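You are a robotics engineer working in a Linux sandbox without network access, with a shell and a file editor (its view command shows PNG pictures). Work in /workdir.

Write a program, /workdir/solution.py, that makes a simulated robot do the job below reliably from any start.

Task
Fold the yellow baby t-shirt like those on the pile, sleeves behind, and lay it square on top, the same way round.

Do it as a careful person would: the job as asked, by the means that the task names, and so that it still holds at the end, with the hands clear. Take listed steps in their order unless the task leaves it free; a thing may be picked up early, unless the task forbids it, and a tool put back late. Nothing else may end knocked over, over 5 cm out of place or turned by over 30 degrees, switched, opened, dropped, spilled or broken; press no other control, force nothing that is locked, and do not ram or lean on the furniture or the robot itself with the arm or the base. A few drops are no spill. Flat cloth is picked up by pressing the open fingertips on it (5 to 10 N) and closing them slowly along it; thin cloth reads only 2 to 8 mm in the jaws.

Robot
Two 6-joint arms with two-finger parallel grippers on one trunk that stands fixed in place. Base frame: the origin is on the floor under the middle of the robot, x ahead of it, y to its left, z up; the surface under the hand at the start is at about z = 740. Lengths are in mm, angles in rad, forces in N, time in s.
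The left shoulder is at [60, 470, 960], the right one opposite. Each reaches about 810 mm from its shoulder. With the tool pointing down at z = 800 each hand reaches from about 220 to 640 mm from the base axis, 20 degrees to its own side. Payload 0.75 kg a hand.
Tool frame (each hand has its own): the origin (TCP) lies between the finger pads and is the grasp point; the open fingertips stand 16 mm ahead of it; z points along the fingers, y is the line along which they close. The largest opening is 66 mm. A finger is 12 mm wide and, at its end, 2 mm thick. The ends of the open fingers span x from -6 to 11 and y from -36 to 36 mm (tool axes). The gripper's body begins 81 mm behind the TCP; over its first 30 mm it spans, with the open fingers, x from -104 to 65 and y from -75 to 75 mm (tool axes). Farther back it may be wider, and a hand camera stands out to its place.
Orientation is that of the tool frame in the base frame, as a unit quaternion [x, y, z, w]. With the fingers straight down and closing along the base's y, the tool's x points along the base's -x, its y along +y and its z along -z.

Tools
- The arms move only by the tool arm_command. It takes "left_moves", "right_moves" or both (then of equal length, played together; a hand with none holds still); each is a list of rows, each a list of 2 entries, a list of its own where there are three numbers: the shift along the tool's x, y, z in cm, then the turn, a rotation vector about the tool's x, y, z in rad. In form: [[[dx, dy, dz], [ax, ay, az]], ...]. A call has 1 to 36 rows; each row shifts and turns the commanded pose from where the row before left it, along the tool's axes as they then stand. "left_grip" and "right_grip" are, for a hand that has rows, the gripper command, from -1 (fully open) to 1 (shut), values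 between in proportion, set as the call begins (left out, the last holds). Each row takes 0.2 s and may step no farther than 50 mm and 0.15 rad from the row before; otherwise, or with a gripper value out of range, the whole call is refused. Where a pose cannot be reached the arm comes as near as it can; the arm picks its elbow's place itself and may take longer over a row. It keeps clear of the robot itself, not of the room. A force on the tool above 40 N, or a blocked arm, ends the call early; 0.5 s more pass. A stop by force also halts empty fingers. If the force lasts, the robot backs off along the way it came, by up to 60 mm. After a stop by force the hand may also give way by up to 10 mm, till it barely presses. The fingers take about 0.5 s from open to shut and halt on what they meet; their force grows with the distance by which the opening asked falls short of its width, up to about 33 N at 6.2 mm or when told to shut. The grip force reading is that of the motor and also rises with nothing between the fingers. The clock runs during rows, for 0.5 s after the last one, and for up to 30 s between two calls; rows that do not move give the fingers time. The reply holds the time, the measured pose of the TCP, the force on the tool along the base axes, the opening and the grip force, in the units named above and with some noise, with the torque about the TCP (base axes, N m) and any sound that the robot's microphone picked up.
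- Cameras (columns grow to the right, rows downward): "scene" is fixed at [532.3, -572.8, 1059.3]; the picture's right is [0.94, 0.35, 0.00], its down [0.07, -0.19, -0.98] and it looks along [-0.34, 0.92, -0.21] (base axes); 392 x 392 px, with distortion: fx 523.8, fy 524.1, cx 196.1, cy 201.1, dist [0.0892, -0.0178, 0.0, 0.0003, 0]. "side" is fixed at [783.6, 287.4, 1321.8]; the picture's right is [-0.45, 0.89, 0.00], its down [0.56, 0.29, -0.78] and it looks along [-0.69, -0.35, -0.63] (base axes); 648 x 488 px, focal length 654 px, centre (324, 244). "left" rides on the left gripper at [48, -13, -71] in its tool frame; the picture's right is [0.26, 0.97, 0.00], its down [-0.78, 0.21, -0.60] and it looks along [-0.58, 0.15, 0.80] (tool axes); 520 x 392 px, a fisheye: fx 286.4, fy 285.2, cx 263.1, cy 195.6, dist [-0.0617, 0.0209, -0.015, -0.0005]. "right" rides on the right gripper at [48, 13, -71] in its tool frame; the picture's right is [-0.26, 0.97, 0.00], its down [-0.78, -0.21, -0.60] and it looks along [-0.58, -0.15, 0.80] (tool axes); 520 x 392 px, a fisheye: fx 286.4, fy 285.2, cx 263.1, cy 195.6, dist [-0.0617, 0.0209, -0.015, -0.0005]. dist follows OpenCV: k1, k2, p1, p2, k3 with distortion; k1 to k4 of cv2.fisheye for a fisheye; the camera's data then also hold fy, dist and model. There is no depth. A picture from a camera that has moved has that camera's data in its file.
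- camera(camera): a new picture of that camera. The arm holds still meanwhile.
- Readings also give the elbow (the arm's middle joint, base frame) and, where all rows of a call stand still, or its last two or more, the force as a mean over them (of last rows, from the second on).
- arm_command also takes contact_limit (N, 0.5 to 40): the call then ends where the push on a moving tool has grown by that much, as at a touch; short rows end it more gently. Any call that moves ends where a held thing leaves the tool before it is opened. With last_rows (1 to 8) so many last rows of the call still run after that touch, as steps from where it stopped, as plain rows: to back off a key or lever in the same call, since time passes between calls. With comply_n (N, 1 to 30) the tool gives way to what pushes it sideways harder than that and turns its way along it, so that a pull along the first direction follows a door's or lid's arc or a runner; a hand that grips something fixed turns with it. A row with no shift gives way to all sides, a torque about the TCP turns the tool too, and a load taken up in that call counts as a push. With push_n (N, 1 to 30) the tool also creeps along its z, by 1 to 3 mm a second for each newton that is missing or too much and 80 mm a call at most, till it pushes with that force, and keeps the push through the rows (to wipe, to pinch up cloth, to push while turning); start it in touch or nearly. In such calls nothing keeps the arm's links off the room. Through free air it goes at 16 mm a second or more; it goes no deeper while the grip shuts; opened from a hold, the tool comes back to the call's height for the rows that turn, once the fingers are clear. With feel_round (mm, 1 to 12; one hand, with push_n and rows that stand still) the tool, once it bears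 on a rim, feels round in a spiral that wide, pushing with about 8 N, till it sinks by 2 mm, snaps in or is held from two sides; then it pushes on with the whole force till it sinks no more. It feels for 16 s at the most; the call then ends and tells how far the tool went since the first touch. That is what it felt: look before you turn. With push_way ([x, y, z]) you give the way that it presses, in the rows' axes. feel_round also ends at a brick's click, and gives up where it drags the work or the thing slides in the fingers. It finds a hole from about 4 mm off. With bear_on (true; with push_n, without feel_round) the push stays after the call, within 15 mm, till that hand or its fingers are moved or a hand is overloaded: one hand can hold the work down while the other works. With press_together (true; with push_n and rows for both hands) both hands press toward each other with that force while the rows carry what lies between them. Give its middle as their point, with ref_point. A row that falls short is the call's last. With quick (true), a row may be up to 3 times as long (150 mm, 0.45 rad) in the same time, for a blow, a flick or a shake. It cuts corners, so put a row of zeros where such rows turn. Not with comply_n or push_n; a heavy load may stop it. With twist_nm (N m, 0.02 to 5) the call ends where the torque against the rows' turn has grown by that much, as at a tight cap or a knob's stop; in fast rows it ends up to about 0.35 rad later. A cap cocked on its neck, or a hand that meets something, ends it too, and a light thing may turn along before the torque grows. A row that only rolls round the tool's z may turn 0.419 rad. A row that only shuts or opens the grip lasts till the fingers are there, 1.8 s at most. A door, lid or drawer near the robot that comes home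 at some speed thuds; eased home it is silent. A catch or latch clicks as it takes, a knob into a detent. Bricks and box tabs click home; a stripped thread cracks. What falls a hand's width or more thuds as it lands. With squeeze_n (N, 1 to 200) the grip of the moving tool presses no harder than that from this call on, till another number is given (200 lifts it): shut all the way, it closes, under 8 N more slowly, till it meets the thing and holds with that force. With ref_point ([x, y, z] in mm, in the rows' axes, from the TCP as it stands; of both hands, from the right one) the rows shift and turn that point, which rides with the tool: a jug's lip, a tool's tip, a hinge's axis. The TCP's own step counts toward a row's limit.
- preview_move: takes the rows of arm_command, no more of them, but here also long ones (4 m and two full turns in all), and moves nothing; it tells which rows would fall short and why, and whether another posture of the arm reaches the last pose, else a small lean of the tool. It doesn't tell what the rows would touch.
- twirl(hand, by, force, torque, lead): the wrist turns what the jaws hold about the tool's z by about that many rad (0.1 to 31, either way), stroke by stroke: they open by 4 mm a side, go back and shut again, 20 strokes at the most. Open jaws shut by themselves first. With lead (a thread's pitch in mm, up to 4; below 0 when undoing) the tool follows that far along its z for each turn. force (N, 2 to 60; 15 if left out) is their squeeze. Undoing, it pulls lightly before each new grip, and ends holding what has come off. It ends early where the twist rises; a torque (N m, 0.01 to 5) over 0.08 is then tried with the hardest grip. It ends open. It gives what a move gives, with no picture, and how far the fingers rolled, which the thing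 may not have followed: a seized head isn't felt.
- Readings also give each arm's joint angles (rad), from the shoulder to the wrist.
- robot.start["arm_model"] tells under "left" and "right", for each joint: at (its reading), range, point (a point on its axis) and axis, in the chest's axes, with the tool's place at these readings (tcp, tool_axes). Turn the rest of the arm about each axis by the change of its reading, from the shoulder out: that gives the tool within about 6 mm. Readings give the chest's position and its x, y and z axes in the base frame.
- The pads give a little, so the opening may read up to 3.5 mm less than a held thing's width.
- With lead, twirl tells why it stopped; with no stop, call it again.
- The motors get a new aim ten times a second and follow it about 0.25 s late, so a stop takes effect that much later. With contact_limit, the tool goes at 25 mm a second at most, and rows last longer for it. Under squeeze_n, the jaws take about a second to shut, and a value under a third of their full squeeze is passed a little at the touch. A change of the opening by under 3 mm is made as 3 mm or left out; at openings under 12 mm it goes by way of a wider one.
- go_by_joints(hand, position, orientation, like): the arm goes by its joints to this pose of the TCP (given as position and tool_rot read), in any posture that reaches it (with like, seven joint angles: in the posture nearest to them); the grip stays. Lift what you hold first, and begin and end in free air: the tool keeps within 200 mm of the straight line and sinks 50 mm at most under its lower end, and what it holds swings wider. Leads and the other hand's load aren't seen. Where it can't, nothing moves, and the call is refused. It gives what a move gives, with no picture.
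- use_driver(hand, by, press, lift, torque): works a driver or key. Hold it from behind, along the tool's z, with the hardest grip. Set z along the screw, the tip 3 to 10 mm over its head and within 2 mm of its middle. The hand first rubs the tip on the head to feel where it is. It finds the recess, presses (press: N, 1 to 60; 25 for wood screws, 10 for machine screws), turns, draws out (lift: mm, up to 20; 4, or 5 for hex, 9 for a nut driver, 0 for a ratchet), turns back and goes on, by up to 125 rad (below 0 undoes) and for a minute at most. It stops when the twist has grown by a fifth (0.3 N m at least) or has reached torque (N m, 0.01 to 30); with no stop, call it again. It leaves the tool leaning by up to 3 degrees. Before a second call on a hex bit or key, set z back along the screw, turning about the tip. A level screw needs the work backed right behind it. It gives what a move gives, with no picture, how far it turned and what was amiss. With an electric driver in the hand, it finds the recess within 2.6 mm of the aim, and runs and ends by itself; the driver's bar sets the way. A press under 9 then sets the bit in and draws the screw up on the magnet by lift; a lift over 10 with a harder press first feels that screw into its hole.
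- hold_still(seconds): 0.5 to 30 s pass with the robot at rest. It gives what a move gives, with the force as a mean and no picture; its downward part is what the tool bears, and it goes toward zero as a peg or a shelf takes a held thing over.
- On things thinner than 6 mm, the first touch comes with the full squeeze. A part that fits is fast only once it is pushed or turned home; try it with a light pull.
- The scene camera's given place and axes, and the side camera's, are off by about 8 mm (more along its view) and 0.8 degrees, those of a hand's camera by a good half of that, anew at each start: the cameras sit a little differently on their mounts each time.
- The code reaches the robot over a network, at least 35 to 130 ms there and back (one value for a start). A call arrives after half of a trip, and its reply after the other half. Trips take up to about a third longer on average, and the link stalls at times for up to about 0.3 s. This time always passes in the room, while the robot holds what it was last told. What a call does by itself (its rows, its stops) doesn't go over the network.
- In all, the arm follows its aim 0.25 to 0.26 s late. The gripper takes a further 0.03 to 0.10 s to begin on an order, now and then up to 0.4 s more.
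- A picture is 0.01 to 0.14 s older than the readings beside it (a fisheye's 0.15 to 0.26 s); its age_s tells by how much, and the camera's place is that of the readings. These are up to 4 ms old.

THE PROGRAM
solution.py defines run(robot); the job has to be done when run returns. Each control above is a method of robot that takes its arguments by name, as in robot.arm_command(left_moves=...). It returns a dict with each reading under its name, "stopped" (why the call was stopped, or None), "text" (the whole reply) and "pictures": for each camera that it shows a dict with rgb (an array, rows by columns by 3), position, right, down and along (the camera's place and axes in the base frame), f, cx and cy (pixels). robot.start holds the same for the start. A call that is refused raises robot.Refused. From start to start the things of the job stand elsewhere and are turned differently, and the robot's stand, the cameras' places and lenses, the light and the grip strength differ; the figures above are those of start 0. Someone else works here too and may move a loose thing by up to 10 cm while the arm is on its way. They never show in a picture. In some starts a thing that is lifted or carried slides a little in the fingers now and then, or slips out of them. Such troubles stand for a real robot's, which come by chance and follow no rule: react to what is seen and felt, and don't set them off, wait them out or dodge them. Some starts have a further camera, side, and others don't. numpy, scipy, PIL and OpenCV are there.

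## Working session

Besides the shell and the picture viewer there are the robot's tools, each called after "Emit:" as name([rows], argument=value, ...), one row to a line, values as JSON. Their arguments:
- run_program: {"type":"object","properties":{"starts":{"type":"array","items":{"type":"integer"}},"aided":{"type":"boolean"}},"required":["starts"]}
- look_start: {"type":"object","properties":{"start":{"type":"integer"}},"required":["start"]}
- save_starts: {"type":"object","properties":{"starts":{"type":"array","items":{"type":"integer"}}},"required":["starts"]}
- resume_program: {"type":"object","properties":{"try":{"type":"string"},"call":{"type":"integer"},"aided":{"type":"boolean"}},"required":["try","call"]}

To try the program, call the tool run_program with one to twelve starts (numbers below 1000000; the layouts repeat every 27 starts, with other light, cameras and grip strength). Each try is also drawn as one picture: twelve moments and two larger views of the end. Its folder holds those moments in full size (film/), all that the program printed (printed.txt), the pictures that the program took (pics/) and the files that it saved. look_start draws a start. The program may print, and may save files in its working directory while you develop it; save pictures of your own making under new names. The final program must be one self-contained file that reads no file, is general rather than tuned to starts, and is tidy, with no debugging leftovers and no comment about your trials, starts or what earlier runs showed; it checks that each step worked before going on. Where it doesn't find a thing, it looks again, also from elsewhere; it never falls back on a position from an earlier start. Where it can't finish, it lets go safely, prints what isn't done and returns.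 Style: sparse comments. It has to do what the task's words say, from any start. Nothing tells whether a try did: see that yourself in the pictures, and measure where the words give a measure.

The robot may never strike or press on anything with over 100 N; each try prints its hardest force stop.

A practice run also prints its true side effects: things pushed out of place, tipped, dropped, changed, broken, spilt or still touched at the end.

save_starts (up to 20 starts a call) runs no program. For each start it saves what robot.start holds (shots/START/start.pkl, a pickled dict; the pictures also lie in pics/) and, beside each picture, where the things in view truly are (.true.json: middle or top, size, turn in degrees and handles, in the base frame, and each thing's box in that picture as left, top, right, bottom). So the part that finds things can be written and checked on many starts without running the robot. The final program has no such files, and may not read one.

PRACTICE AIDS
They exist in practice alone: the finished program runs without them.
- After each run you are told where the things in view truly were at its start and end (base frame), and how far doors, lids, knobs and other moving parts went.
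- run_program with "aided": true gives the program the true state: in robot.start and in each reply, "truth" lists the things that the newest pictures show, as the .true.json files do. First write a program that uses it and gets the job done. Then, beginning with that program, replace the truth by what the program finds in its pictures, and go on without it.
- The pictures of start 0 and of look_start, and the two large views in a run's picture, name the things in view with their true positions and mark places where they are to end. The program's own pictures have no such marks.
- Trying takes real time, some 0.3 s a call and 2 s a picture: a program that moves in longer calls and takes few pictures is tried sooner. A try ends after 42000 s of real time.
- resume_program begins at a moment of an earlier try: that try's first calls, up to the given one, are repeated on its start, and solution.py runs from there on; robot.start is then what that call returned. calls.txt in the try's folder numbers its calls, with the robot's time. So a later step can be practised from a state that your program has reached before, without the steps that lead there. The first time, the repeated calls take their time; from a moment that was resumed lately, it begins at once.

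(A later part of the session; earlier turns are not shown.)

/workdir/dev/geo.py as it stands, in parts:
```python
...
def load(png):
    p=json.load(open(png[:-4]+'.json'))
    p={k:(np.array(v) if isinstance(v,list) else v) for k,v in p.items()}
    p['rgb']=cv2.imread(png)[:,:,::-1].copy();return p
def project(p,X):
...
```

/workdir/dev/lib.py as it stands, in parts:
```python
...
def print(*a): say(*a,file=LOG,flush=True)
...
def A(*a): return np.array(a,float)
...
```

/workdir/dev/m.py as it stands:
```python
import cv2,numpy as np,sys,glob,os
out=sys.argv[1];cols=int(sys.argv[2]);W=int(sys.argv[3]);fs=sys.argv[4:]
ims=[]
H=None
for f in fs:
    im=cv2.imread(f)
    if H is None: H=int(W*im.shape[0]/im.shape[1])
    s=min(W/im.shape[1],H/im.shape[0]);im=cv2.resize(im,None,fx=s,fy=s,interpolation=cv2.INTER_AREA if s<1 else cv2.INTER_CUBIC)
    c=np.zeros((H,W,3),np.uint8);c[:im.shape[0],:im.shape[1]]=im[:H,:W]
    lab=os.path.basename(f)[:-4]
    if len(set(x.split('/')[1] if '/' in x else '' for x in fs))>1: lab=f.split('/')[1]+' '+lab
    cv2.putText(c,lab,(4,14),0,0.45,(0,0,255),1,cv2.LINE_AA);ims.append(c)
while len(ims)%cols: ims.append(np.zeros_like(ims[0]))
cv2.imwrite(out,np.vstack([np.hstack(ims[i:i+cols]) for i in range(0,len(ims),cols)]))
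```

```bash
cd /workdir; cat > dev/c5.py <<'E'
import sys;sys.path.insert(0,'dev')
from vis import *;import pickle
from scipy.optimize import least_squares
np.set_printoptions(precision=1,suppress=True,linewidth=200)
ALL=pickle.load(open('dev/cal2.pkl','rb'))
JI=[0,1,3,4,5,6]
def rod(ax,an):
    K=np.array([[0,-ax[2],ax[1]],[ax[2],0,-ax[0]],[-ax[1],ax[0],0]]);return np.eye(3)+np.sin(an)*K+(1-np.cos(an))*K@K
def chain(m,q):
    R=np.eye(3);t=np.array([0,0,960.]);ax=[];pt=[]
    for j in JI:
        a=np.array(m['axis'][j]);a/=np.linalg.norm(a);p=np.array(m['point'][j]);ax.append(R@a);pt.append(R@p+t)
        Q=rod(a,q[j]-m['at'][j]);t=t+R@(p-Q@p);R=R@Q
    return np.array(ax),np.array(pt),R@m['tcp']+t,R@np.array(m['tool_axes']).T
def torque(ax,pt,tcp,Rt):
    com=[(1,1.3,(pt[1]+pt[2])/2),(2,1.0,(pt[2]*0.5+pt[4]*0.5)),(4,0.4,(pt[4]+pt[5])/2),(5,0.7,tcp-Rt[:,2]*100)]
    return np.array([sum(np.cross(c-pt[j],[0,0,-9.81*m])@ax[j] for k,m,c in com if k>=j)/1000 for j in range(6)])
for s,d in ALL.items():
    for x in d['L']:
        x['ax'],x['pt'],tcp,Rt=chain(d['model'][x['h']],x['q']);x['tau']=torque(x['ax'],x['pt'],tcp,Rt);x['fk']=tcp-x['pos']
def pred(x,dq,mt):
    R=np.eye(3);t=np.zeros(3)
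    for a,p,an in zip(x['ax'],x['pt'],dq):
        Q=rod(a,an);t=t+R@(p-Q@p);R=R@Q
    c=R@(x['c']+x['A']@mt[3:])+t;R=R@Rot.from_rotvec(x['A']@mt[:3]).as_matrix()
    return np.r_[Rot.from_matrix(R).as_rotvec()*100,c-x['c']]
if __name__=='__main__':
  print(np.array([x['fk'] for x in ALL[2]['L']])[::4]);print(np.array([x['tau'] for x in ALL[2]['L']])[:22])
  for mode in (0,1):
    for s,d in ALL.items():
      for h in ('left','right'):
        L=[x for x in d['L'] if x['h']==h and x['w'] is not None]
        for x in L:
            C=np.linalg.inv(x['H']+np.eye(6)*1e-4)+np.diag([.1,.1,.1,.3,.3,.3])**2;x['S']=np.linalg.cholesky(np.linalg.inv(C)).T
        def f(v):
            dq=lambda x:np.radians(v[:6]+mode*v[12:18]*x['tau']/np.array([1,5,3,1,1,1]))
            return np.r_[np.concatenate([x['S']@(pred(x,dq(x),np.r_[np.radians(v[6:9]),v[9:12]])-x['w']) for x in L]),v[:6]/3,v[6:9]/0.5,v[9:12]/3,v[12:]/2]
        r=least_squares(f,np.zeros(18))
        print(mode,s,h,'off',r.x[:6],'mount',r.x[6:12],'sag',r.x[12:],'rms',np.sqrt(np.mean(r.fun[:-18]**2)).round(2))
E
time python3 dev/c5.py
```

```text
[[-0.  -0.2  0. ]
 [ 0.1  0.4  0.3]
 [-0.2 -0.  -0.1]
 [ 0.2 -0.2  0. ]
 [ 0.1  0.5 -0.7]
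 [ 0.3  0.2  0.1]
 [ 0.  -0.3  0.2]
 [ 0.   0.  -0.2]
 [-0.2  0.2 -0.1]
 [ 0.   0.4 -0. ]
 [ 0.5 -0.  -0. ]]
[[ 0.   7.5  4.7 -0.  -0.  -0. ]
 [ 0.   9.3  4.6  0.  -0.   0. ]
 [ 0.   9.4  4.5 -0.2 -0.1 -0. ]
 [ 0.  10.2  4.8 -0.3  0.1 -0. ]
 [ 0.  10.3  4.7 -0.2  0.1 -0. ]
 [ 0.  10.3  4.7 -0.1  0.  -0. ]
 [ 0.   8.9  4.5  0.  -0.2 -0. ]
 [ 0.   9.7  4.5  0.2 -0.2 -0. ]
 [ 0.  10.4  4.6  0.1 -0.1 -0. ]
 [ 0.   8.   4.6 -0.  -0.  -0. ]
 [ 0.   9.4  4.5 -0.2 -0.1 -0. ]
 [ 0.   9.5  4.5 -0.   0.   0. ]
 [ 0.  11.5  4.7 -0.   0.  -0. ]
 [ 0.   7.8  4.1 -0.2  0.2  0. ]
 [ 0.   9.8  4.5 -0.2  0.1  0. ]
 [ 0.  11.8  4.8 -0.3  0.1  0. ]
 [ 0.  11.2  4.7  0.1  0.2  0. ]
 [ 0.  12.1  4.9  0.3  0.3  0. ]
 [ 0.  11.7  4.6  0.1  0.3  0. ]
 [ 0.  12.1  4.6  0.1  0.   0. ]
 [ 0.   9.5  4.5 -0.2 -0.2 -0. ]
 [ 0.   9.3  4.5 -0.2 -0.1 -0. ]]
0 281 left off [-0.3 -1.2  1.1  2.5 -1.6  1. ] mount [-0.   0.2  0.1  3.2  2.  -3.4] sag [0. 0. 0. 0. 0. 0.] rms 2.63
0 281 right off [ 0.2 -0.  -0.4 -1.2  1.6 -0.2] mount [0.  0.2 0.1 2.3 3.3 1.2] sag [0. 0. 0. 0. 0. 0.] rms 2.02
0 335 left off [-0.4 -0.9  0.5  2.5 -1.3  1.5] mount [-0.5 -0.5 -0.5  3.6 -7.4 -6.4] sag [0. 0. 0. 0. 0. 0.] rms 2.41
0 335 right off [ 0.2  0.1 -0.2 -1.2  1.4 -0. ] mount [-0.5 -0.2 -0.1 -1.9  0.8  5.7] sag [0. 0. 0. 0. 0. 0.] rms 1.79
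0 470 left off [-0.4 -1.   0.6  2.5 -1.3  1.3] mount [ -0.6   0.2  -0.1   6.  -10.5  -1.7] sag [0. 0. 0. 0. 0. 0.] rms 2.54
0 470 right off [ 0.2  0.1 -0.5 -1.2  1.7  0.1] mount [-0.1  0.2  0.1  2.2 -2.6 -3.7] sag [0. 0. 0. 0. 0. 0.] rms 1.94
0 200 left off [-0.3 -1.1  1.   2.4 -1.6  1.5] mount [-0.2 -0.2 -0.2  1.7 -4.8 -1.5] sag [0. 0. 0. 0. 0. 0.] rms 2.69
0 200 right off [ 0.2  0.1 -0.5 -1.2  1.7  0. ] mount [  0.3  -0.1  -0.    2.4   3.4 -12.2] sag [0. 0. 0. 0. 0. 0.] rms 1.94
0 2 left off [ 0.9  0.6 -0.7 -4.3  2.6 -3.3] mount [0.5 0.1 0.1 4.4 0.6 5.7] sag [0. 0. 0. 0. 0. 0.] rms 2.31
0 2 right off [-1.   0.  -0.8  1.7  2.7 -0.3] mount [-0.4 -0.2  0.  -5.5  2.7 -0.5] sag [0. 0. 0. 0. 0. 0.] rms 2.04
0 4 left off [-1.4 -1.3  1.7  4.  -0.7  0. ] mount [-0.2 -0.3 -0.2  0.6 -1.3  2.5] sag [0. 0. 0. 0. 0. 0.] rms 2.06
0 4 right off [ 0.7 -0.3  0.3 -1.4 -0.3 -2.5] mount [  0.2  -0.2  -0.1  -1.2  -0.3 -14.5] sag [0. 0. 0. 0. 0. 0.] rms 1.75
0 13 left off [ 1.7  0.3 -0.7 -3.9  0.5 -0.2] mount [-0.2 -0.3 -0.2 -0.7 -4.1 -7.2] sag [0. 0. 0. 0. 0. 0.] rms 2.13
0 13 right off [-0.4 -1.4  1.7  2.5 -1.5 -5.4] mount [-0.4  0.3 -0.1  2.2 -2.6 -5.8] sag [0. 0. 0. 0. 0. 0.] rms 2.0
0 26 left off [ 0.1  0.2 -0.7 -0.6  1.  -0.6] mount [ 0.   0.3  0.2 -0.  -0.3  0.5] sag [0. 0. 0. 0. 0. 0.] rms 1.83
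0 26 right off [-0.1  0.1 -0.7 -0.4  1.7  0. ] mount [-0.5 -0.5 -0.2 -4.   0.  -7.5] sag [0. 0. 0. 0. 0. 0.] rms 1.99
1 281 left off [-0.3 -3.8  3.   2.3 -1.6  1. ] mount [ 0.2  0.2  0.1  2.7 -0.7  1.7] sag [-0.   0.8 -0.9  0.9  0.9 -0. ] rms 2.31
1 281 right off [ 0.2 -0.2  1.2 -1.2  1.7 -0.2] mount [0.  0.2 0.1 2.2 3.7 0.7] sag [-0.   0.2 -1.2 -0.3 -0.2 -0. ] rms 1.96
1 335 left off [-0.4 -2.7  1.5  2.4 -1.3  1.5] mount [-0.4 -0.5 -0.5  3.1 -8.9 -3.1] sag [-0.   0.5 -0.4  0.9  0.3 -0. ] rms 2.2
1 335 right off [ 0.2  0.1  1.3 -1.2  1.5 -0. ] mount [-0.5 -0.2 -0.1 -2.   1.2  5.2] sag [-0.   0.1 -1.1 -0.1 -0.4  0. ] rms 1.73
1 470 left off [-0.4 -2.9  1.7  2.5 -1.3  1.4] mount [ -0.5   0.2   0.    5.4 -12.1   1.9] sag [-0.   0.6 -0.4  0.9  0.3 -0. ] rms 2.29
1 470 right off [ 0.2  0.4  0.8 -1.2  1.8  0.1] mount [-0.1  0.2  0.1  2.1 -1.8 -5.2] sag [ 0.   0.  -1.  -0.4 -0.4  0. ] rms 1.88
1 200 left off [-0.3 -3.6  3.   2.4 -1.6  1.6] mount [-0.1 -0.2 -0.2  1.5 -7.4  3.5] sag [ 0.   0.7 -1.   1.1  0.7 -0. ] rms 2.33
1 200 right off [ 0.1  0.7  0.2 -1.2  1.8 -0. ] mount [  0.2  -0.1  -0.1   2.3   4.2 -14. ] sag [-0.  -0.1 -0.7 -0.4 -0.3  0. ] rms 1.87
1 2 left off [ 0.9  1.6  0.5 -4.3  2.8 -3.3] mount [0.4 0.1 0.1 4.4 1.8 3.2] sag [-0.  -0.2 -1.1 -0.3 -0.5  0. ] rms 2.12
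1 2 right off [-1.   0.  -1.1  1.7  2.5 -0.3] mount [-0.4 -0.2  0.  -5.6  4.2 -2.3] sag [ 0.   0.1  0.2 -0.4 -1.1  0. ] rms 1.96
1 4 left off [-1.4 -2.5  4.2  4.  -0.5  0.1] mount [-0.1 -0.3 -0.2  0.5 -2.5  5. ] sag [-0.   0.4 -1.6  0.6  0.3 -0. ] rms 1.86
1 4 right off [ 0.8 -0.9  1.5 -1.4 -0.2 -2.4] mount [  0.3  -0.1  -0.1  -1.1  -0.4 -13.9] sag [ 0.   0.3 -0.8  0.6 -0.6 -0. ] rms 1.6
1 13 left off [ 1.7 -0.4  0.6 -3.9  0.6 -0.2] mount [-0.2 -0.2 -0.1 -0.9 -4.5 -6.4] sag [ 0.   0.3 -0.9 -0.1  0.3 -0. ] rms 2.06
1 13 right off [-0.3 -3.1  3.1  2.4 -1.4 -5.3] mount [-0.2  0.3 -0.1  2.1 -4.1 -2.3] sag [-0.   0.5 -0.7  1.2  0.1 -0. ] rms 1.63
1 26 left off [ 0.1 -0.4  1.2 -0.5  1.1 -0.6] mount [ 0.1  0.4  0.3 -0.4 -0.8  1.5] sag [-0.   0.2 -1.3  0.4  0.3  0. ] rms 1.74
1 26 right off [-0.1  0.2 -1.2 -0.4  1.6  0. ] mount [-0.5 -0.5 -0.2 -4.1  1.  -8.8] sag [ 0.   0.   0.3 -0.2 -0.8 -0. ] rms 1.95
real	0m12.931s
user	0m12.948s
sys	0m0.075s
```

```bash
cd /workdir; cat dev/e8.py; cat dev/base6.py; ls runs/012_start281/pics runs/013_start281/pics | grep side | grep png; python3 dev/m.py dev/v.png 5 380 runs/013_start281/pics/*_side.png runs/012_start281/pics/*_side.png
```

```text
def flip(b,u=316,w=112,pre=-0.2):
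    P,a=frame(shirt(b))
    grab(b,lambda z:{h:(P(u,SG[h]*w,z),ori(a-15*SG[h],25)) for h in SH},pre)
    at=lambda x,z,p,dw=-6:{h:(A(x,SG[h]*(w+dw),TZ+z),ori(0,p)) for h in SH}
    b.go('lift',step=30,**seq([at(520,100,25),at(470,250,30),at(500,350,50),at(590,345,70)]));b.pic('side','scene')
    b.go('lay',step=20,**seq([at(570,300,65),at(480,220,45),at(370,120,20),at(290,45,5),at(250,6,0)]));b.pic('side')
    b.grip(['left','right'],0.1,1);b.go('up',**at(260,80,0))
    return view(b)
def over(b,h,p,q,R,top,pre=-0.2):
    grab(b,lambda z:{h:(p+A(0,0,z),R)},pre,pic=False)
    b.go('over',step=20,**{h:[(p+(q-p)*f+A(0,0,z),R) for f,z in [(0.08,0.45*top),(0.3,0.85*top),(0.55,top),(0.85,0.7*top),(1,14)]]})
    b.grip([h],0.1,1);b.go('up',**{h:(q+A(0,0,80),R)});b.go(step=45,**{h:(A(330,SG[h]*300,900),ori(0,5))})
def classic(b,**k):
    t=flip(b,**k)
    c=np.array(t['own_corners']);n=A(*t['neck']);hm=(c[0]+c[1])/2;d=hm-n;a=np.degrees(np.arctan2(d[1],d[0]));P=mk(hm,a)
    U=P(1,0)-P(0,0);V=P(0,1)-P(0,0)
    for h,i in (('left',3),('right',2)):
        s=SG[h];tip=c[i];uv=A((tip-P(0,0))@U,(tip-P(0,0))@V);say('tip',uv.round(),end=' ')
        p=P(uv[0]+22,uv[1]-s*28);q=P(uv[0]+22,s*(2*80+12)-(uv[1]-s*28))
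        over(b,h,p,q,ori(a,12),75)
    view(b)
    at=lambda v,z:{h:(P(-45,SG[h]*v,z),ori(a,25)) for h in SH}
    for h in SH: over(b,h,P(-40,SG[h]*122),P(-40,SG[h]*48),ori(a,25),40,pre=0)
    view(b)
    at=across(P,a,-320,62)
    grab(b,lambda z:at(0,z+4),-0.6,force=7)
    b.go('lift',step=20,**seq([at(*q) for q in [(15,60),(70,120),(150,145)]]));b.pic('side')
    b.go('lay',step=20,**seq([at(*q) for q in [(230,120),(285,65),(300,25)]]))
    b.grip(['left','right'],0,1);b.go('up',**at(305,80,25))
    view(b)
def run(robot):
    b=Bot(robot);i=sid(robot)
    if i==281: P,a=sides(b);tuck(b,P,a);roll(b,P,a,65)
    if i==470: P,a=sides(b);tuck(b,P,a,u=72,w=66,pre=-0.5);roll(b,P,a,72,u=182,w=66,pre=-0.5,h=60)
    if i==200: P,a=sides(b);tuck(b,P,a,u=70,w=52,pre=-0.6);roll(b,P,a,70,u=180,w=52,pre=-1,h=75)
    if i==335: classic(b)
    if i==497: classic(b,u=305,w=138)
def truth(b): return b.robot.camera(camera='side')['truth']
def piles(b):
    p=[x for x in truth(b) if 'folded' in x['name']];p.sort(key=lambda x:-x['centre'][2])
    print('PILE',[(x['centre'],x['yaw']+90,x['tilt']) for x in p]);return p
def sfold(b,P,a,mode,ug=325,w=68,pre=-0.2,L=330,path=0):
    def R(h):
        if mode=='u': return ori(a-90*SG[h],35)
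        return ori(a-15*SG[h],30)
    def at(u,z,k=0): return {h:(P(u,SG[h]*(w+k),z),R(h)) for h in SH}
    grab(b,lambda z:at(ug,z+4),pre,force=7)
    b.go('lift',step=25,**seq([at(*q) for q in [(ug-25,70),(ug-90,190),(ug-145,290),(200,L+30)]]))
    b.pic('side','scene','left','right')
    b.go('lay',step=20,**seq([at(*q) for q in [(200,L-10),(150,L-50),(70,215)]]))
    b.pic('side','scene')
    b.go('lay',step=20,**seq([at(*q) for q in [(50,175),(100,140),(150,90),(185,25)]]))
    b.pic('side','scene','left','right')
    b.grip(['left','right'],0,1)
    b.go('up',**at(190,80,25))
    view(b)
def folds(b,up2,lay2,**k):
    P,a=frame(shirt(b))
    t=under(b,P,a,-1,[(25,70),(90,140)],[(20,65),(-25,25),(-65,4)],**k)
    n=A(*t['neck']);c=A(*t['own_corners'][0]);d=n-c
    a=np.degrees(np.arctan2(d[1],d[0])+np.arctan2(134.5,341));Q=mk(c,a);P=mk(Q(-4,-134.5),a)
    t=under(b,P,a,1,up2,lay2,**k)
    return mk(mk(t['neck'],a)(-346,0),a),a
def shove(b,sg,dist,pitch,turn=0,off=0):
    p=piles(b)[-1];a=p['yaw']+90;P=mk(p['centre'],a)
    R=ori(a+90*sg,pitch)
    b.go(grip=-1,step=45,right=(P(off,-sg*115,120),R));b.go(right=(P(off,-sg*115,15),R))
    b.call('push',right_moves=[ZERO]*5,push_n=3,push_way=R.inv().apply([0,0,-1]).tolist());z=b.tip('right')[0][2]-TZ
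    b.cmd['right']=(P(off,-sg*115,z+2),R)
    b.go(right=(P(off,-sg*110,z+8),R));b.pic('right')
    n=4;c=P(0,0)
    b.go('shove',step=15,right=(P(off,-sg*80,z+8),R))
    for i in range(1,n+1):
        ai=a+turn*(i-.5)/n;c=mk(c,ai)(0,sg*dist/n);ai=a+turn*i/n
        b.go('shove',step=15,right=(mk(c,ai)(off,-sg*80,z+8),ori(ai+90*sg,pitch)));print('  want',c.round(),ai);piles(b)
    b.pic('right')
    b.go(right=[(mk(c,ai)(off,-sg*110,z+15),ori(ai+90*sg,pitch)),(mk(c,ai)(off,-sg*115,120),ori(ai+90*sg,pitch))])
def topdrag(b,f):
    p=piles(b)[0];a=p['yaw']+90;P=mk(p['centre'],a);R=ori(a,0)
    b.go(grip=-1,step=45,right=(P(0,0,120),R));b.go(right=(P(0,0,52),R))
    b.call('push',right_moves=[ZERO]*8,push_n=f);b.pic('right');piles(b)
    b.call('push',right_moves=[[[0,-1,0],[0,0,0.03]]]*8,push_n=f);piles(b)
    b.call('push',right_moves=[[[0,1,0],[0,0,-0.03]]]*8,push_n=f);piles(b)
    b.sync('right');b.go(right=(P(0,0,120),R))
000_side.png
021_side.png
041_side.png
052_side.png
057_side.png
060_side.png
069_side.png
000_side.png
017_side.png
033_side.png
062_side.png
070_side.png
081_side.png
084_side.png
090_side.png
```

View /workdir/dev/v.png

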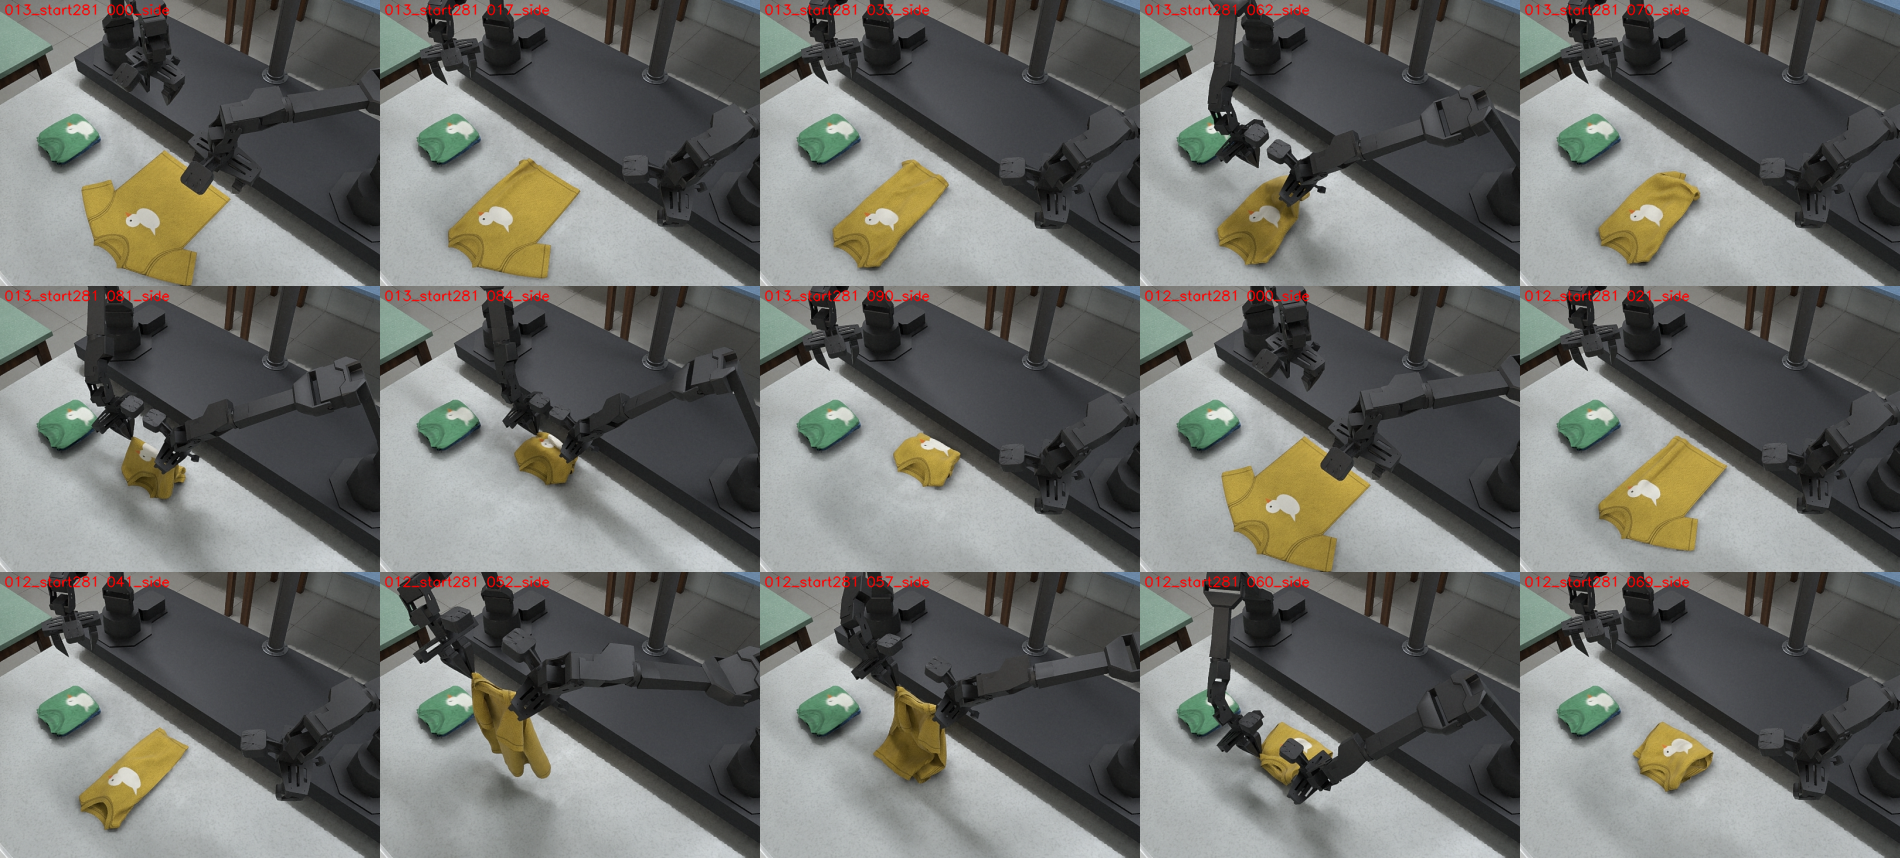

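```bash
cd /workdir; grep -v '^grip' runs/014_start2/log.txt | head -44 | cut -c1-150; sed -n 1,60p runs/013_start281/printed.txt | cut -c1-220
```

```text
go    t=2.2 | l [ 327  121 1001] e[-3  1  1] 0.4 F[-5  5 -3] op 66.0 | r [ 302 -379  981] e[2 1 1] 0.9 F[4 1 1] op 66.0 
go    t=3.0 | l [ 329  121 1041] e[-1  1  1] 0.4 F[-5  6 -3] op 66.0 
go    t=5.7 | l [ 398   63 1041] e[-2  3  1] 0.7 F[-7  6 -3] op 66.0 
go    t=8.0 | l [ 449  119 1022] e[-1 -1  2] 1.1 F[-4  3 -1] op 66.0 
go    t=10.8 | l [ 299   17 1016] e[-1 -3 -4] 0.9 F[ 4 -6  2] op 66.0 
go    t=14.1 | l [ 381  197 1015] e[ 1 -3 -5] 1.0 F[ 6 -6  2] op 66.0 
go    t=17.2 | l [ 400  172 1000] e[0 2 0] 0.8 F[-5  6 -2] op 66.0 
go    t=19.5 | l [478 203 998] e[-2  3 -2] 0.8 F[-8  6 -3] op 66.0 
go    t=22.6 | l [303 128 977] e[ 3 -2 -3] 0.4 F[ 4 -5  1] op 66.0 
go    t=26.1 | l [ 329  120 1041] e[-1  0  1] 0.6 F[-6  6 -4] op 66.0 
go    t=28.8 | l [292  58 907] e[ 2 -2  7] 0.6 F[ 0 -1  1] op 66.0 
go    t=31.2 | l [292 -37 901] e[2 3 1] 0.5 F[-4  9 -2] op 66.0 
go    t=36.1 | l [300  98 856] e[ 0 -2 -4] 0.5 F[ 3 -5 -1] op 66.0 
go    t=38.6 | l [418 102 879] e[-2  2 -1] 0.8 F[-5  4  1] op 66.0 
go    t=41.0 | l [538 102 859] e[-2  2 -1] 0.7 F[-8  4  1] op 66.0 
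go    t=44.9 | l [499  81 859] e[-1  1 -1] 0.6 F[-6  6  0] op 66.0 
go    t=47.1 | l [496  -1 857] e[-4 -1 -3] 1.0 F[-6  8  0] op 66.0 
go    t=49.7 | l [539  83 787] e[ -1   3 -13] 1.3 F[ 6 -7 -2] op 66.0 
go    t=53.1 | l [279 -59 801] e[-1  1  1] 0.6 F[-4 10  1] op 66.0 
go    t=56.4 | l [ 330  120 1029] e[  0   0 -11] 1.4 F[ 1 -1 -2] op 66.0 
go    t=59.5 | l [301 376 980] e[ 1 -4  0] 0.9 F[ 4 -2  1] op 66.0 | r [ 329 -122 1002] e[-1 -2  2] 0.4 F[-4 -5 -2] op 66.0 
go    t=60.3 | r [ 328 -121 1041] e[-2 -1  1] 0.7 F[-5 -5 -3] op 66.0 
go    t=62.9 | r [ 398  -63 1041] e[-2 -3  1] 0.9 F[-6 -5 -3] op 66.0 
go    t=65.2 | r [ 450 -120 1023] e[0 0 3] 0.7 F[2 1 2] op 66.0 
go    t=68.1 | r [ 301  -21 1010] e[  1  -1 -10] 1.2 F[3 7 1] op 66.0 
go    t=71.4 | r [ 381 -196 1016] e[ 1  4 -4] 0.4 F[6 6 1] op 66.0 
go    t=74.5 | r [ 401 -172 1001] e[ 1 -2  1] 0.9 F[-6 -5 -2] op 66.0 
go    t=76.8 | r [ 480 -204  999] e[ 0 -4 -1] 0.6 F[-7 -5 -2] op 66.0 
go    t=79.8 | r [ 300 -130  975] e[ 0  0 -5] 0.8 F[5 6 1] op 66.0 
go    t=83.4 | r [ 328 -119 1040] e[-2  1  0] 0.9 F[-5 -6 -4] op 66.0 
go    t=86.1 | r [292 -59 905] e[2 1 5] 0.6 F[1 1 0] op 66.0 
go    t=88.6 | r [290  35 898] e[ 0 -5 -2] 0.6 F[-3 -8 -1] op 66.0 
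go    t=93.5 | r [299 -99 856] e[-1  1 -4] 0.5 F[ 3  6 -1] op 66.0 
go    t=96.0 | r [416 -99 882] e[-4  1  2] 0.6 F[-6 -4  0] op 66.0 
go    t=98.5 | r [ 539 -101  861] e[-1 -1  1] 0.6 F[-7 -4  0] op 66.0 
go    t=102.4 | r [501 -82 860] e[ 1 -2  0] 0.1 F[-5 -5  0] op 66.0 
go    t=104.8 | r [499   0 859] e[-1  0 -1] 0.6 F[-6 -7  0] op 66.0 
go    t=107.3 | r [541 -80 794] e[ 1  0 -6] 0.8 F[ 4  5 -1] op 66.0 
go    t=110.6 | r [281  60 800] e[1 0 0] 0.9 F[ -4 -10   0] op 66.0 
go    t=113.9 | r [ 332 -120 1029] e[  2   0 -11] 1.4 F[ 0  0 -2] op 66.0 
go    t=117.2 | r [ 382 -375  979] e[ 2  5 -1] 1.0 F[5 1 1] op 66.0 
go    t=120.7 | r [ 377 -251  981] e[-3 -1  1] 0.8 F[-4 -4 -2] op 66.0 
go    t=123.8 | r [ 401 -498  949] e[ 1  2 -1] 0.8 F[5 1 0] op 66.0 
bite [3.4, 3.8] [[271, 69], [308, -136], [539, -11], [531, 163], [618, -38]] 769.0
bite [3.0, 4.2] [[289, -17], [303, -128], [537, -5], [562, -45], [611, -27]] 766.0
bite [4.6, 0.0] [[365, 5], [296, -45], [518, -1], [545, -39], [592, -16]] 780.0
bite [8.3, 6.7] [[313, 19], [256, -54], [321, -38], [327, -54], [360, -39]] 783.0
```

```bash
cd /workdir; cat > dev/c6.py <<'E'
import sys;sys.path.insert(0,'dev')
from c5 import *
OUT={}
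for s,d in ALL.items():
  for h in ('left','right'):
    L=[x for x in d['L'] if x['h']==h and x['w'] is not None]
    for x in L:
        C=np.linalg.inv(x['H']+np.eye(6)*1e-4)+np.diag([.2,.2,.2,.7,.7,.7])**2;x['S']=np.linalg.cholesky(np.linalg.inv(C)).T
    def f(v):
        return np.r_[np.concatenate([x['S']@(pred(x,np.radians(v[:6]),np.r_[np.radians(v[6:9]),v[9:12]])-x['w']) for x in L]),v[:6]/3,v[6:9]/0.4,v[9:12]/[3,3,6]]
    r=least_squares(f,np.zeros(12));v=r.x;E=[]
    for x in d['L']:
        if x['h']==h and x['tag'] in (0,11,13,16,17):
            tip=x['pos']+Rot.from_quat(x['rot']).apply([0,0,16]);y=dict(x,c=tip);E.append(pred(y,np.radians(v[:6]),np.zeros(6))[3:])
    res=np.array([pred(x,np.radians(v[:6]),np.r_[np.radians(v[6:9]),v[9:12]])-x['w'] for x in L if np.linalg.cond(x['H'])<1e9 and x['tag'] in range(13)])
    print(s,h[0],v,'tip',*E,'res',res.std(0))
    OUT[s,h]=v
pickle.dump(OUT,open('dev/cal3.pkl','wb'))
E
python3 dev/c6.py
```

```text
281 l [-0.2 -1.4  1.1  2.3 -1.6  1.1 -0.1  0.2  0.1  2.7  1.  -2.7] tip [-4.4 -5.   6.1] [-0.2 -2.7  7.3] [ 1.8 -5.2 11.8] [-0.9 -4.6  8.7] [-4.2 -5.8  7.2] res [1.2 0.4 0.6 2.3 4.4 2.2]
281 r [ 0.3  0.2 -0.9 -1.4  1.9 -0.1 -0.   0.2  0.1  2.5  2.7  1. ] tip [-0.8 -5.2  2.5] [-2.2 -1.4  0.5] [-3.7 -2.3 -0.2] [-0.4 -2.4  1.1] [ 0.8 -3.9  2.6] res [0.7 0.7 0.4 3.4 2.9 2.1]
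335 l [-0.3 -1.   0.6  2.3 -1.3  1.8 -0.5 -0.5 -0.5  3.1 -7.8 -6.1] tip [-3.4 -5.5  6. ] [ 1.1 -4.3  7.1] [ 2.5 -5.4 10.9] [ 0.2 -4.8  7.5] [-3.6 -6.1  6.2] res [1.2 0.5 0.3 3.1 4.5 1.9]
335 r [ 0.3  0.3 -0.6 -1.3  1.7  0.1 -0.5 -0.2 -0.1 -1.7  0.4  5.4] tip [-0.9 -4.8  1. ] [-2.6 -2.  -0.9] [-4.  -2.3 -1.9] [-1.2 -2.5 -0.5] [ 0.4 -4.1  1. ] res [0.7 0.7 0.4 3.2 3.1 2.5]
470 l [ -0.3  -1.1   0.7   2.4  -1.3   1.6  -0.6   0.2   0.    5.5 -10.7  -1.4] tip [-3.6 -5.3  6.2] [ 1.  -3.9  7.4] [ 2.5 -5.2 11.4] [ 0.1 -4.5  8. ] [-3.6 -6.   6.7] res [1.2 0.4 0.3 3.  4.2 1.7]
470 r [ 0.3  0.5 -1.1 -1.3  2.   0.3 -0.1  0.2  0.1  2.6 -2.9 -4.1] tip [-0.6 -4.8  1.6] [-2.  -1.1 -0.5] [-3.8 -2.3 -1.7] [-0.5 -2.5 -0.5] [ 0.7 -4.   1.1] res [0.7 0.6 0.2 2.9 3.4 2. ]
200 l [-0.2 -1.3  1.1  2.3 -1.6  1.7 -0.2 -0.2 -0.2  1.4 -5.7 -0.8] tip [-4.1 -5.2  5.8] [ 0.1 -3.   7.1] [ 2.  -5.4 11.4] [-0.8 -4.8  8.4] [-4.2 -6.   6.9] res [1.2 0.4 0.5 2.4 4.4 2.1]
200 r [  0.3   0.4  -1.   -1.4   2.    0.2   0.3  -0.   -0.1   2.4   3.  -12.7] tip [-0.3 -5.   2. ] [-1.7 -1.2 -0.1] [-3.5 -2.4 -1.2] [-0.1 -2.6  0.2] [ 1.1 -4.   1.7] res [0.7 0.6 0.3 3.2 3.5 1.9]
2 l [ 1.   1.  -1.4 -4.4  3.  -3.2  0.4  0.1  0.1  4.1  0.4  4.7] tip [ 2.4 10.3 -1.7] [-3.3  5.5 -5.2] [-6.4  7.1 -9.3] [-0.7  4.8 -3. ] [ 4.2  8.4 -0.6] res [0.7 0.7 0.3 3.  3.3 3.1]
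2 r [-0.9  0.3 -1.3  1.6  3.  -0.1 -0.4 -0.2 -0.  -5.6  2.3 -0.4] tip [-2.7 -6.4  6.9] [-0.4 -1.3  3.6] [-2.  -4.6  5.2] [ 1.4 -9.1  0.2] [ 1.3 -7.1  3.4] res [0.9 0.7 0.4 3.4 4.  1.8]
4 l [-1.3 -1.4  1.6  3.9 -0.5  0.2 -0.2 -0.3 -0.2  0.3 -2.   3.3] tip [-5.5  0.5  6.3] [-0.6  3.5  5.5] [ 1.2  1.6 11.2] [-0.9  6.2  4.1] [-2.   2.2  4.9] res [0.8 0.6 0.5 2.6 3.5 2.2]
4 r [  0.9  -0.2   0.1  -1.6  -0.2  -2.3   0.2  -0.2  -0.1  -0.8  -0.4 -14.9] tip [-1.1  0.4 -0.2] [-2.9  0.8  0. ] [-3.   2.7 -0.5] [-2.6  5.   2.5] [-2.4  2.   2. ] res [0.6 0.7 0.3 3.1 2.5 2.5]
13 l [ 1.8  0.3 -0.8 -4.   0.5  0.1 -0.2 -0.2 -0.2 -1.1 -4.  -7.3] tip [ 0.3  0.1 -0.9] [-4.1 -2.9 -1.2] [-5.3 -4.4 -4.2] [-3.4 -9.7  3.2] [-2.7 -3.6  2.7] res [0.6 0.5 0.3 2.5 2.6 2. ]
13 r [-0.3 -1.6  1.7  2.3 -1.5 -5.4 -0.4  0.2 -0.   2.4 -2.9 -5.3] tip [-6.1  3.   4.9] [-2.8 -0.5  5.4] [-0.7  3.7 10.1] [-3.3  2.1  6.8] [-5.2  2.8  6. ] res [0.7 0.6 0.4 2.3 3.  2. ]
26 l [ 0.2  0.3 -1.1 -0.7  1.3 -0.5 -0.1  0.4  0.3 -0.3 -1.2  0.3] tip [-0.1  1.4  3.2] [ 0.2 -2.3  2.3] [-1.  -0.5  1.9] [ 1.1 -0.9  2.5] [ 0.3 -0.1  3. ] res [0.9 0.7 0.2 2.9 3.3 2.8]
26 r [ 0.   0.3 -1.1 -0.6  2.   0.2 -0.5 -0.5 -0.3 -4.1 -0.4 -7.2] tip [-0.9 -4.4  3.7] [-1.1 -0.2  1.7] [-2.6 -2.   1.5] [ 0.5 -2.8  1.4] [ 0.8 -3.4  2.9] res [0.9 0.5 0.3 3.  3.6 1.7]
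```

```bash
cd /workdir; python3 -c "
import pickle
d=pickle.load(open('shots/3/start.pkl','rb'));print([(k,v) for k,v in d.items() if k not in('pictures','arm_model','text','truth')])"
cat > dev/c7.py <<'E'
import sys;sys.path.insert(0,'dev')
from c5 import *
from geo import project
V=pickle.load(open('dev/cal3.pkl','rb'));rows=[]
for s in (281,2,13,26):
    d=pickle.load(open(f'runs/014_start{s}/cal.pkl','rb'));ims=[]
    P=[p for p in ALL[s]['piles'] if len(p)==2][-1];P.sort(key=lambda t:-t['centre'][2]);t=P[0];a=np.radians(t['yaw']+90)
    print(s,[(t['centre'],t['yaw']+90) for t in P])
    for x,y in zip(ALL[s]['L'],d['data']):
        if x['h']=='right' and x['tag'] in (4,19,20,21):
            v=V[s,'right'];w=pred(x,np.radians(v[:6]),np.r_[np.radians(v[6:9]),v[9:12]]);A=Rot.from_rotvec(w[:3]/100).as_matrix()@x['A']
            p=dict(y['pic'],position=x['c']+w[3:],right=A[:,0],down=A[:,1],along=A[:,2])
            u,vv=np.meshgrid(np.arange(130,-130,-.65),np.arange(130,-130,-.65),indexing='ij')
            X=np.stack([t['centre'][0]+u*np.cos(a)-vv*np.sin(a),t['centre'][1]+u*np.sin(a)+vv*np.cos(a),u*0+773],-1)
            uv,ok=project(p,X);im=cv2.remap(p['rgb'],uv[...,0].astype('f4'),uv[...,1].astype('f4'),cv2.INTER_CUBIC)
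            cv2.rectangle(im,(int((130-81.5)/.65),int((130-89)/.65)),(int((130+81.5)/.65),int((130+89)/.65)),(255,0,0));ims.append(im)
    rows.append(np.hstack(ims))
cv2.imwrite('dev/v.png',cv2.resize(np.vstack(rows)[:,:,::-1],None,fx=.8,fy=.8,interpolation=cv2.INTER_AREA))
E
python3 dev/c7.py
```

```text
[('stopped', None), ('time', 0.0), ('left_position', [347.9, 60.3, 996.6]), ('left_tool_rot', [0.003, 1.0, 0.011, -0.007]), ('left_wrist_force', [-0.2, -0.9, 0.1]), ('left_torque', [0.0, 0.02, 0.0]), ('left_opening', 65.9), ('left_gripper_force', 0.0), ('left_joint angles', [0.958, 0.543, 0.0, 0.995, 0.0, 1.63, 0.953]), ('left_elbow', [178.0, 301.0, 1186.2]), ('right_position', [416.7, -387.8, 990.5]), ('right_tool_rot', [-0.001, 1.0, -0.003, -0.01]), ('right_wrist_force', [-0.3, 0.1, -1.0]), ('right_torque', [-0.01, -0.02, -0.01]), ('right_opening', 65.9), ('right_gripper_force', 0.1), ('right_joint angles', [0.227, 0.061, 0.0, 1.731, -0.002, 1.37, 0.223]), ('right_elbow', [136.0, -452.9, 1256.0]), ('chest position', [0.1, 0.3, 960.0]), ('chest axes', [[1.0, 0.0, 0.0], [0.0, 1.0, 0.0], [0.0, 0.0, 1.0]])]
281 [([405.0, -369.0, 770.0], -7.0), ([401.0, -383.0, 750.0], -10.0)]
2 [([337.0, -366.0, 770.0], 29.0), ([337.0, -372.0, 750.0], 26.0)]
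13 [([467.0, -398.0, 770.0], -10.0), ([462.0, -414.0, 750.0], -13.0)]
26 [([470.0, -391.0, 770.0], 20.0), ([470.0, -394.0, 750.0], 18.0)]
```

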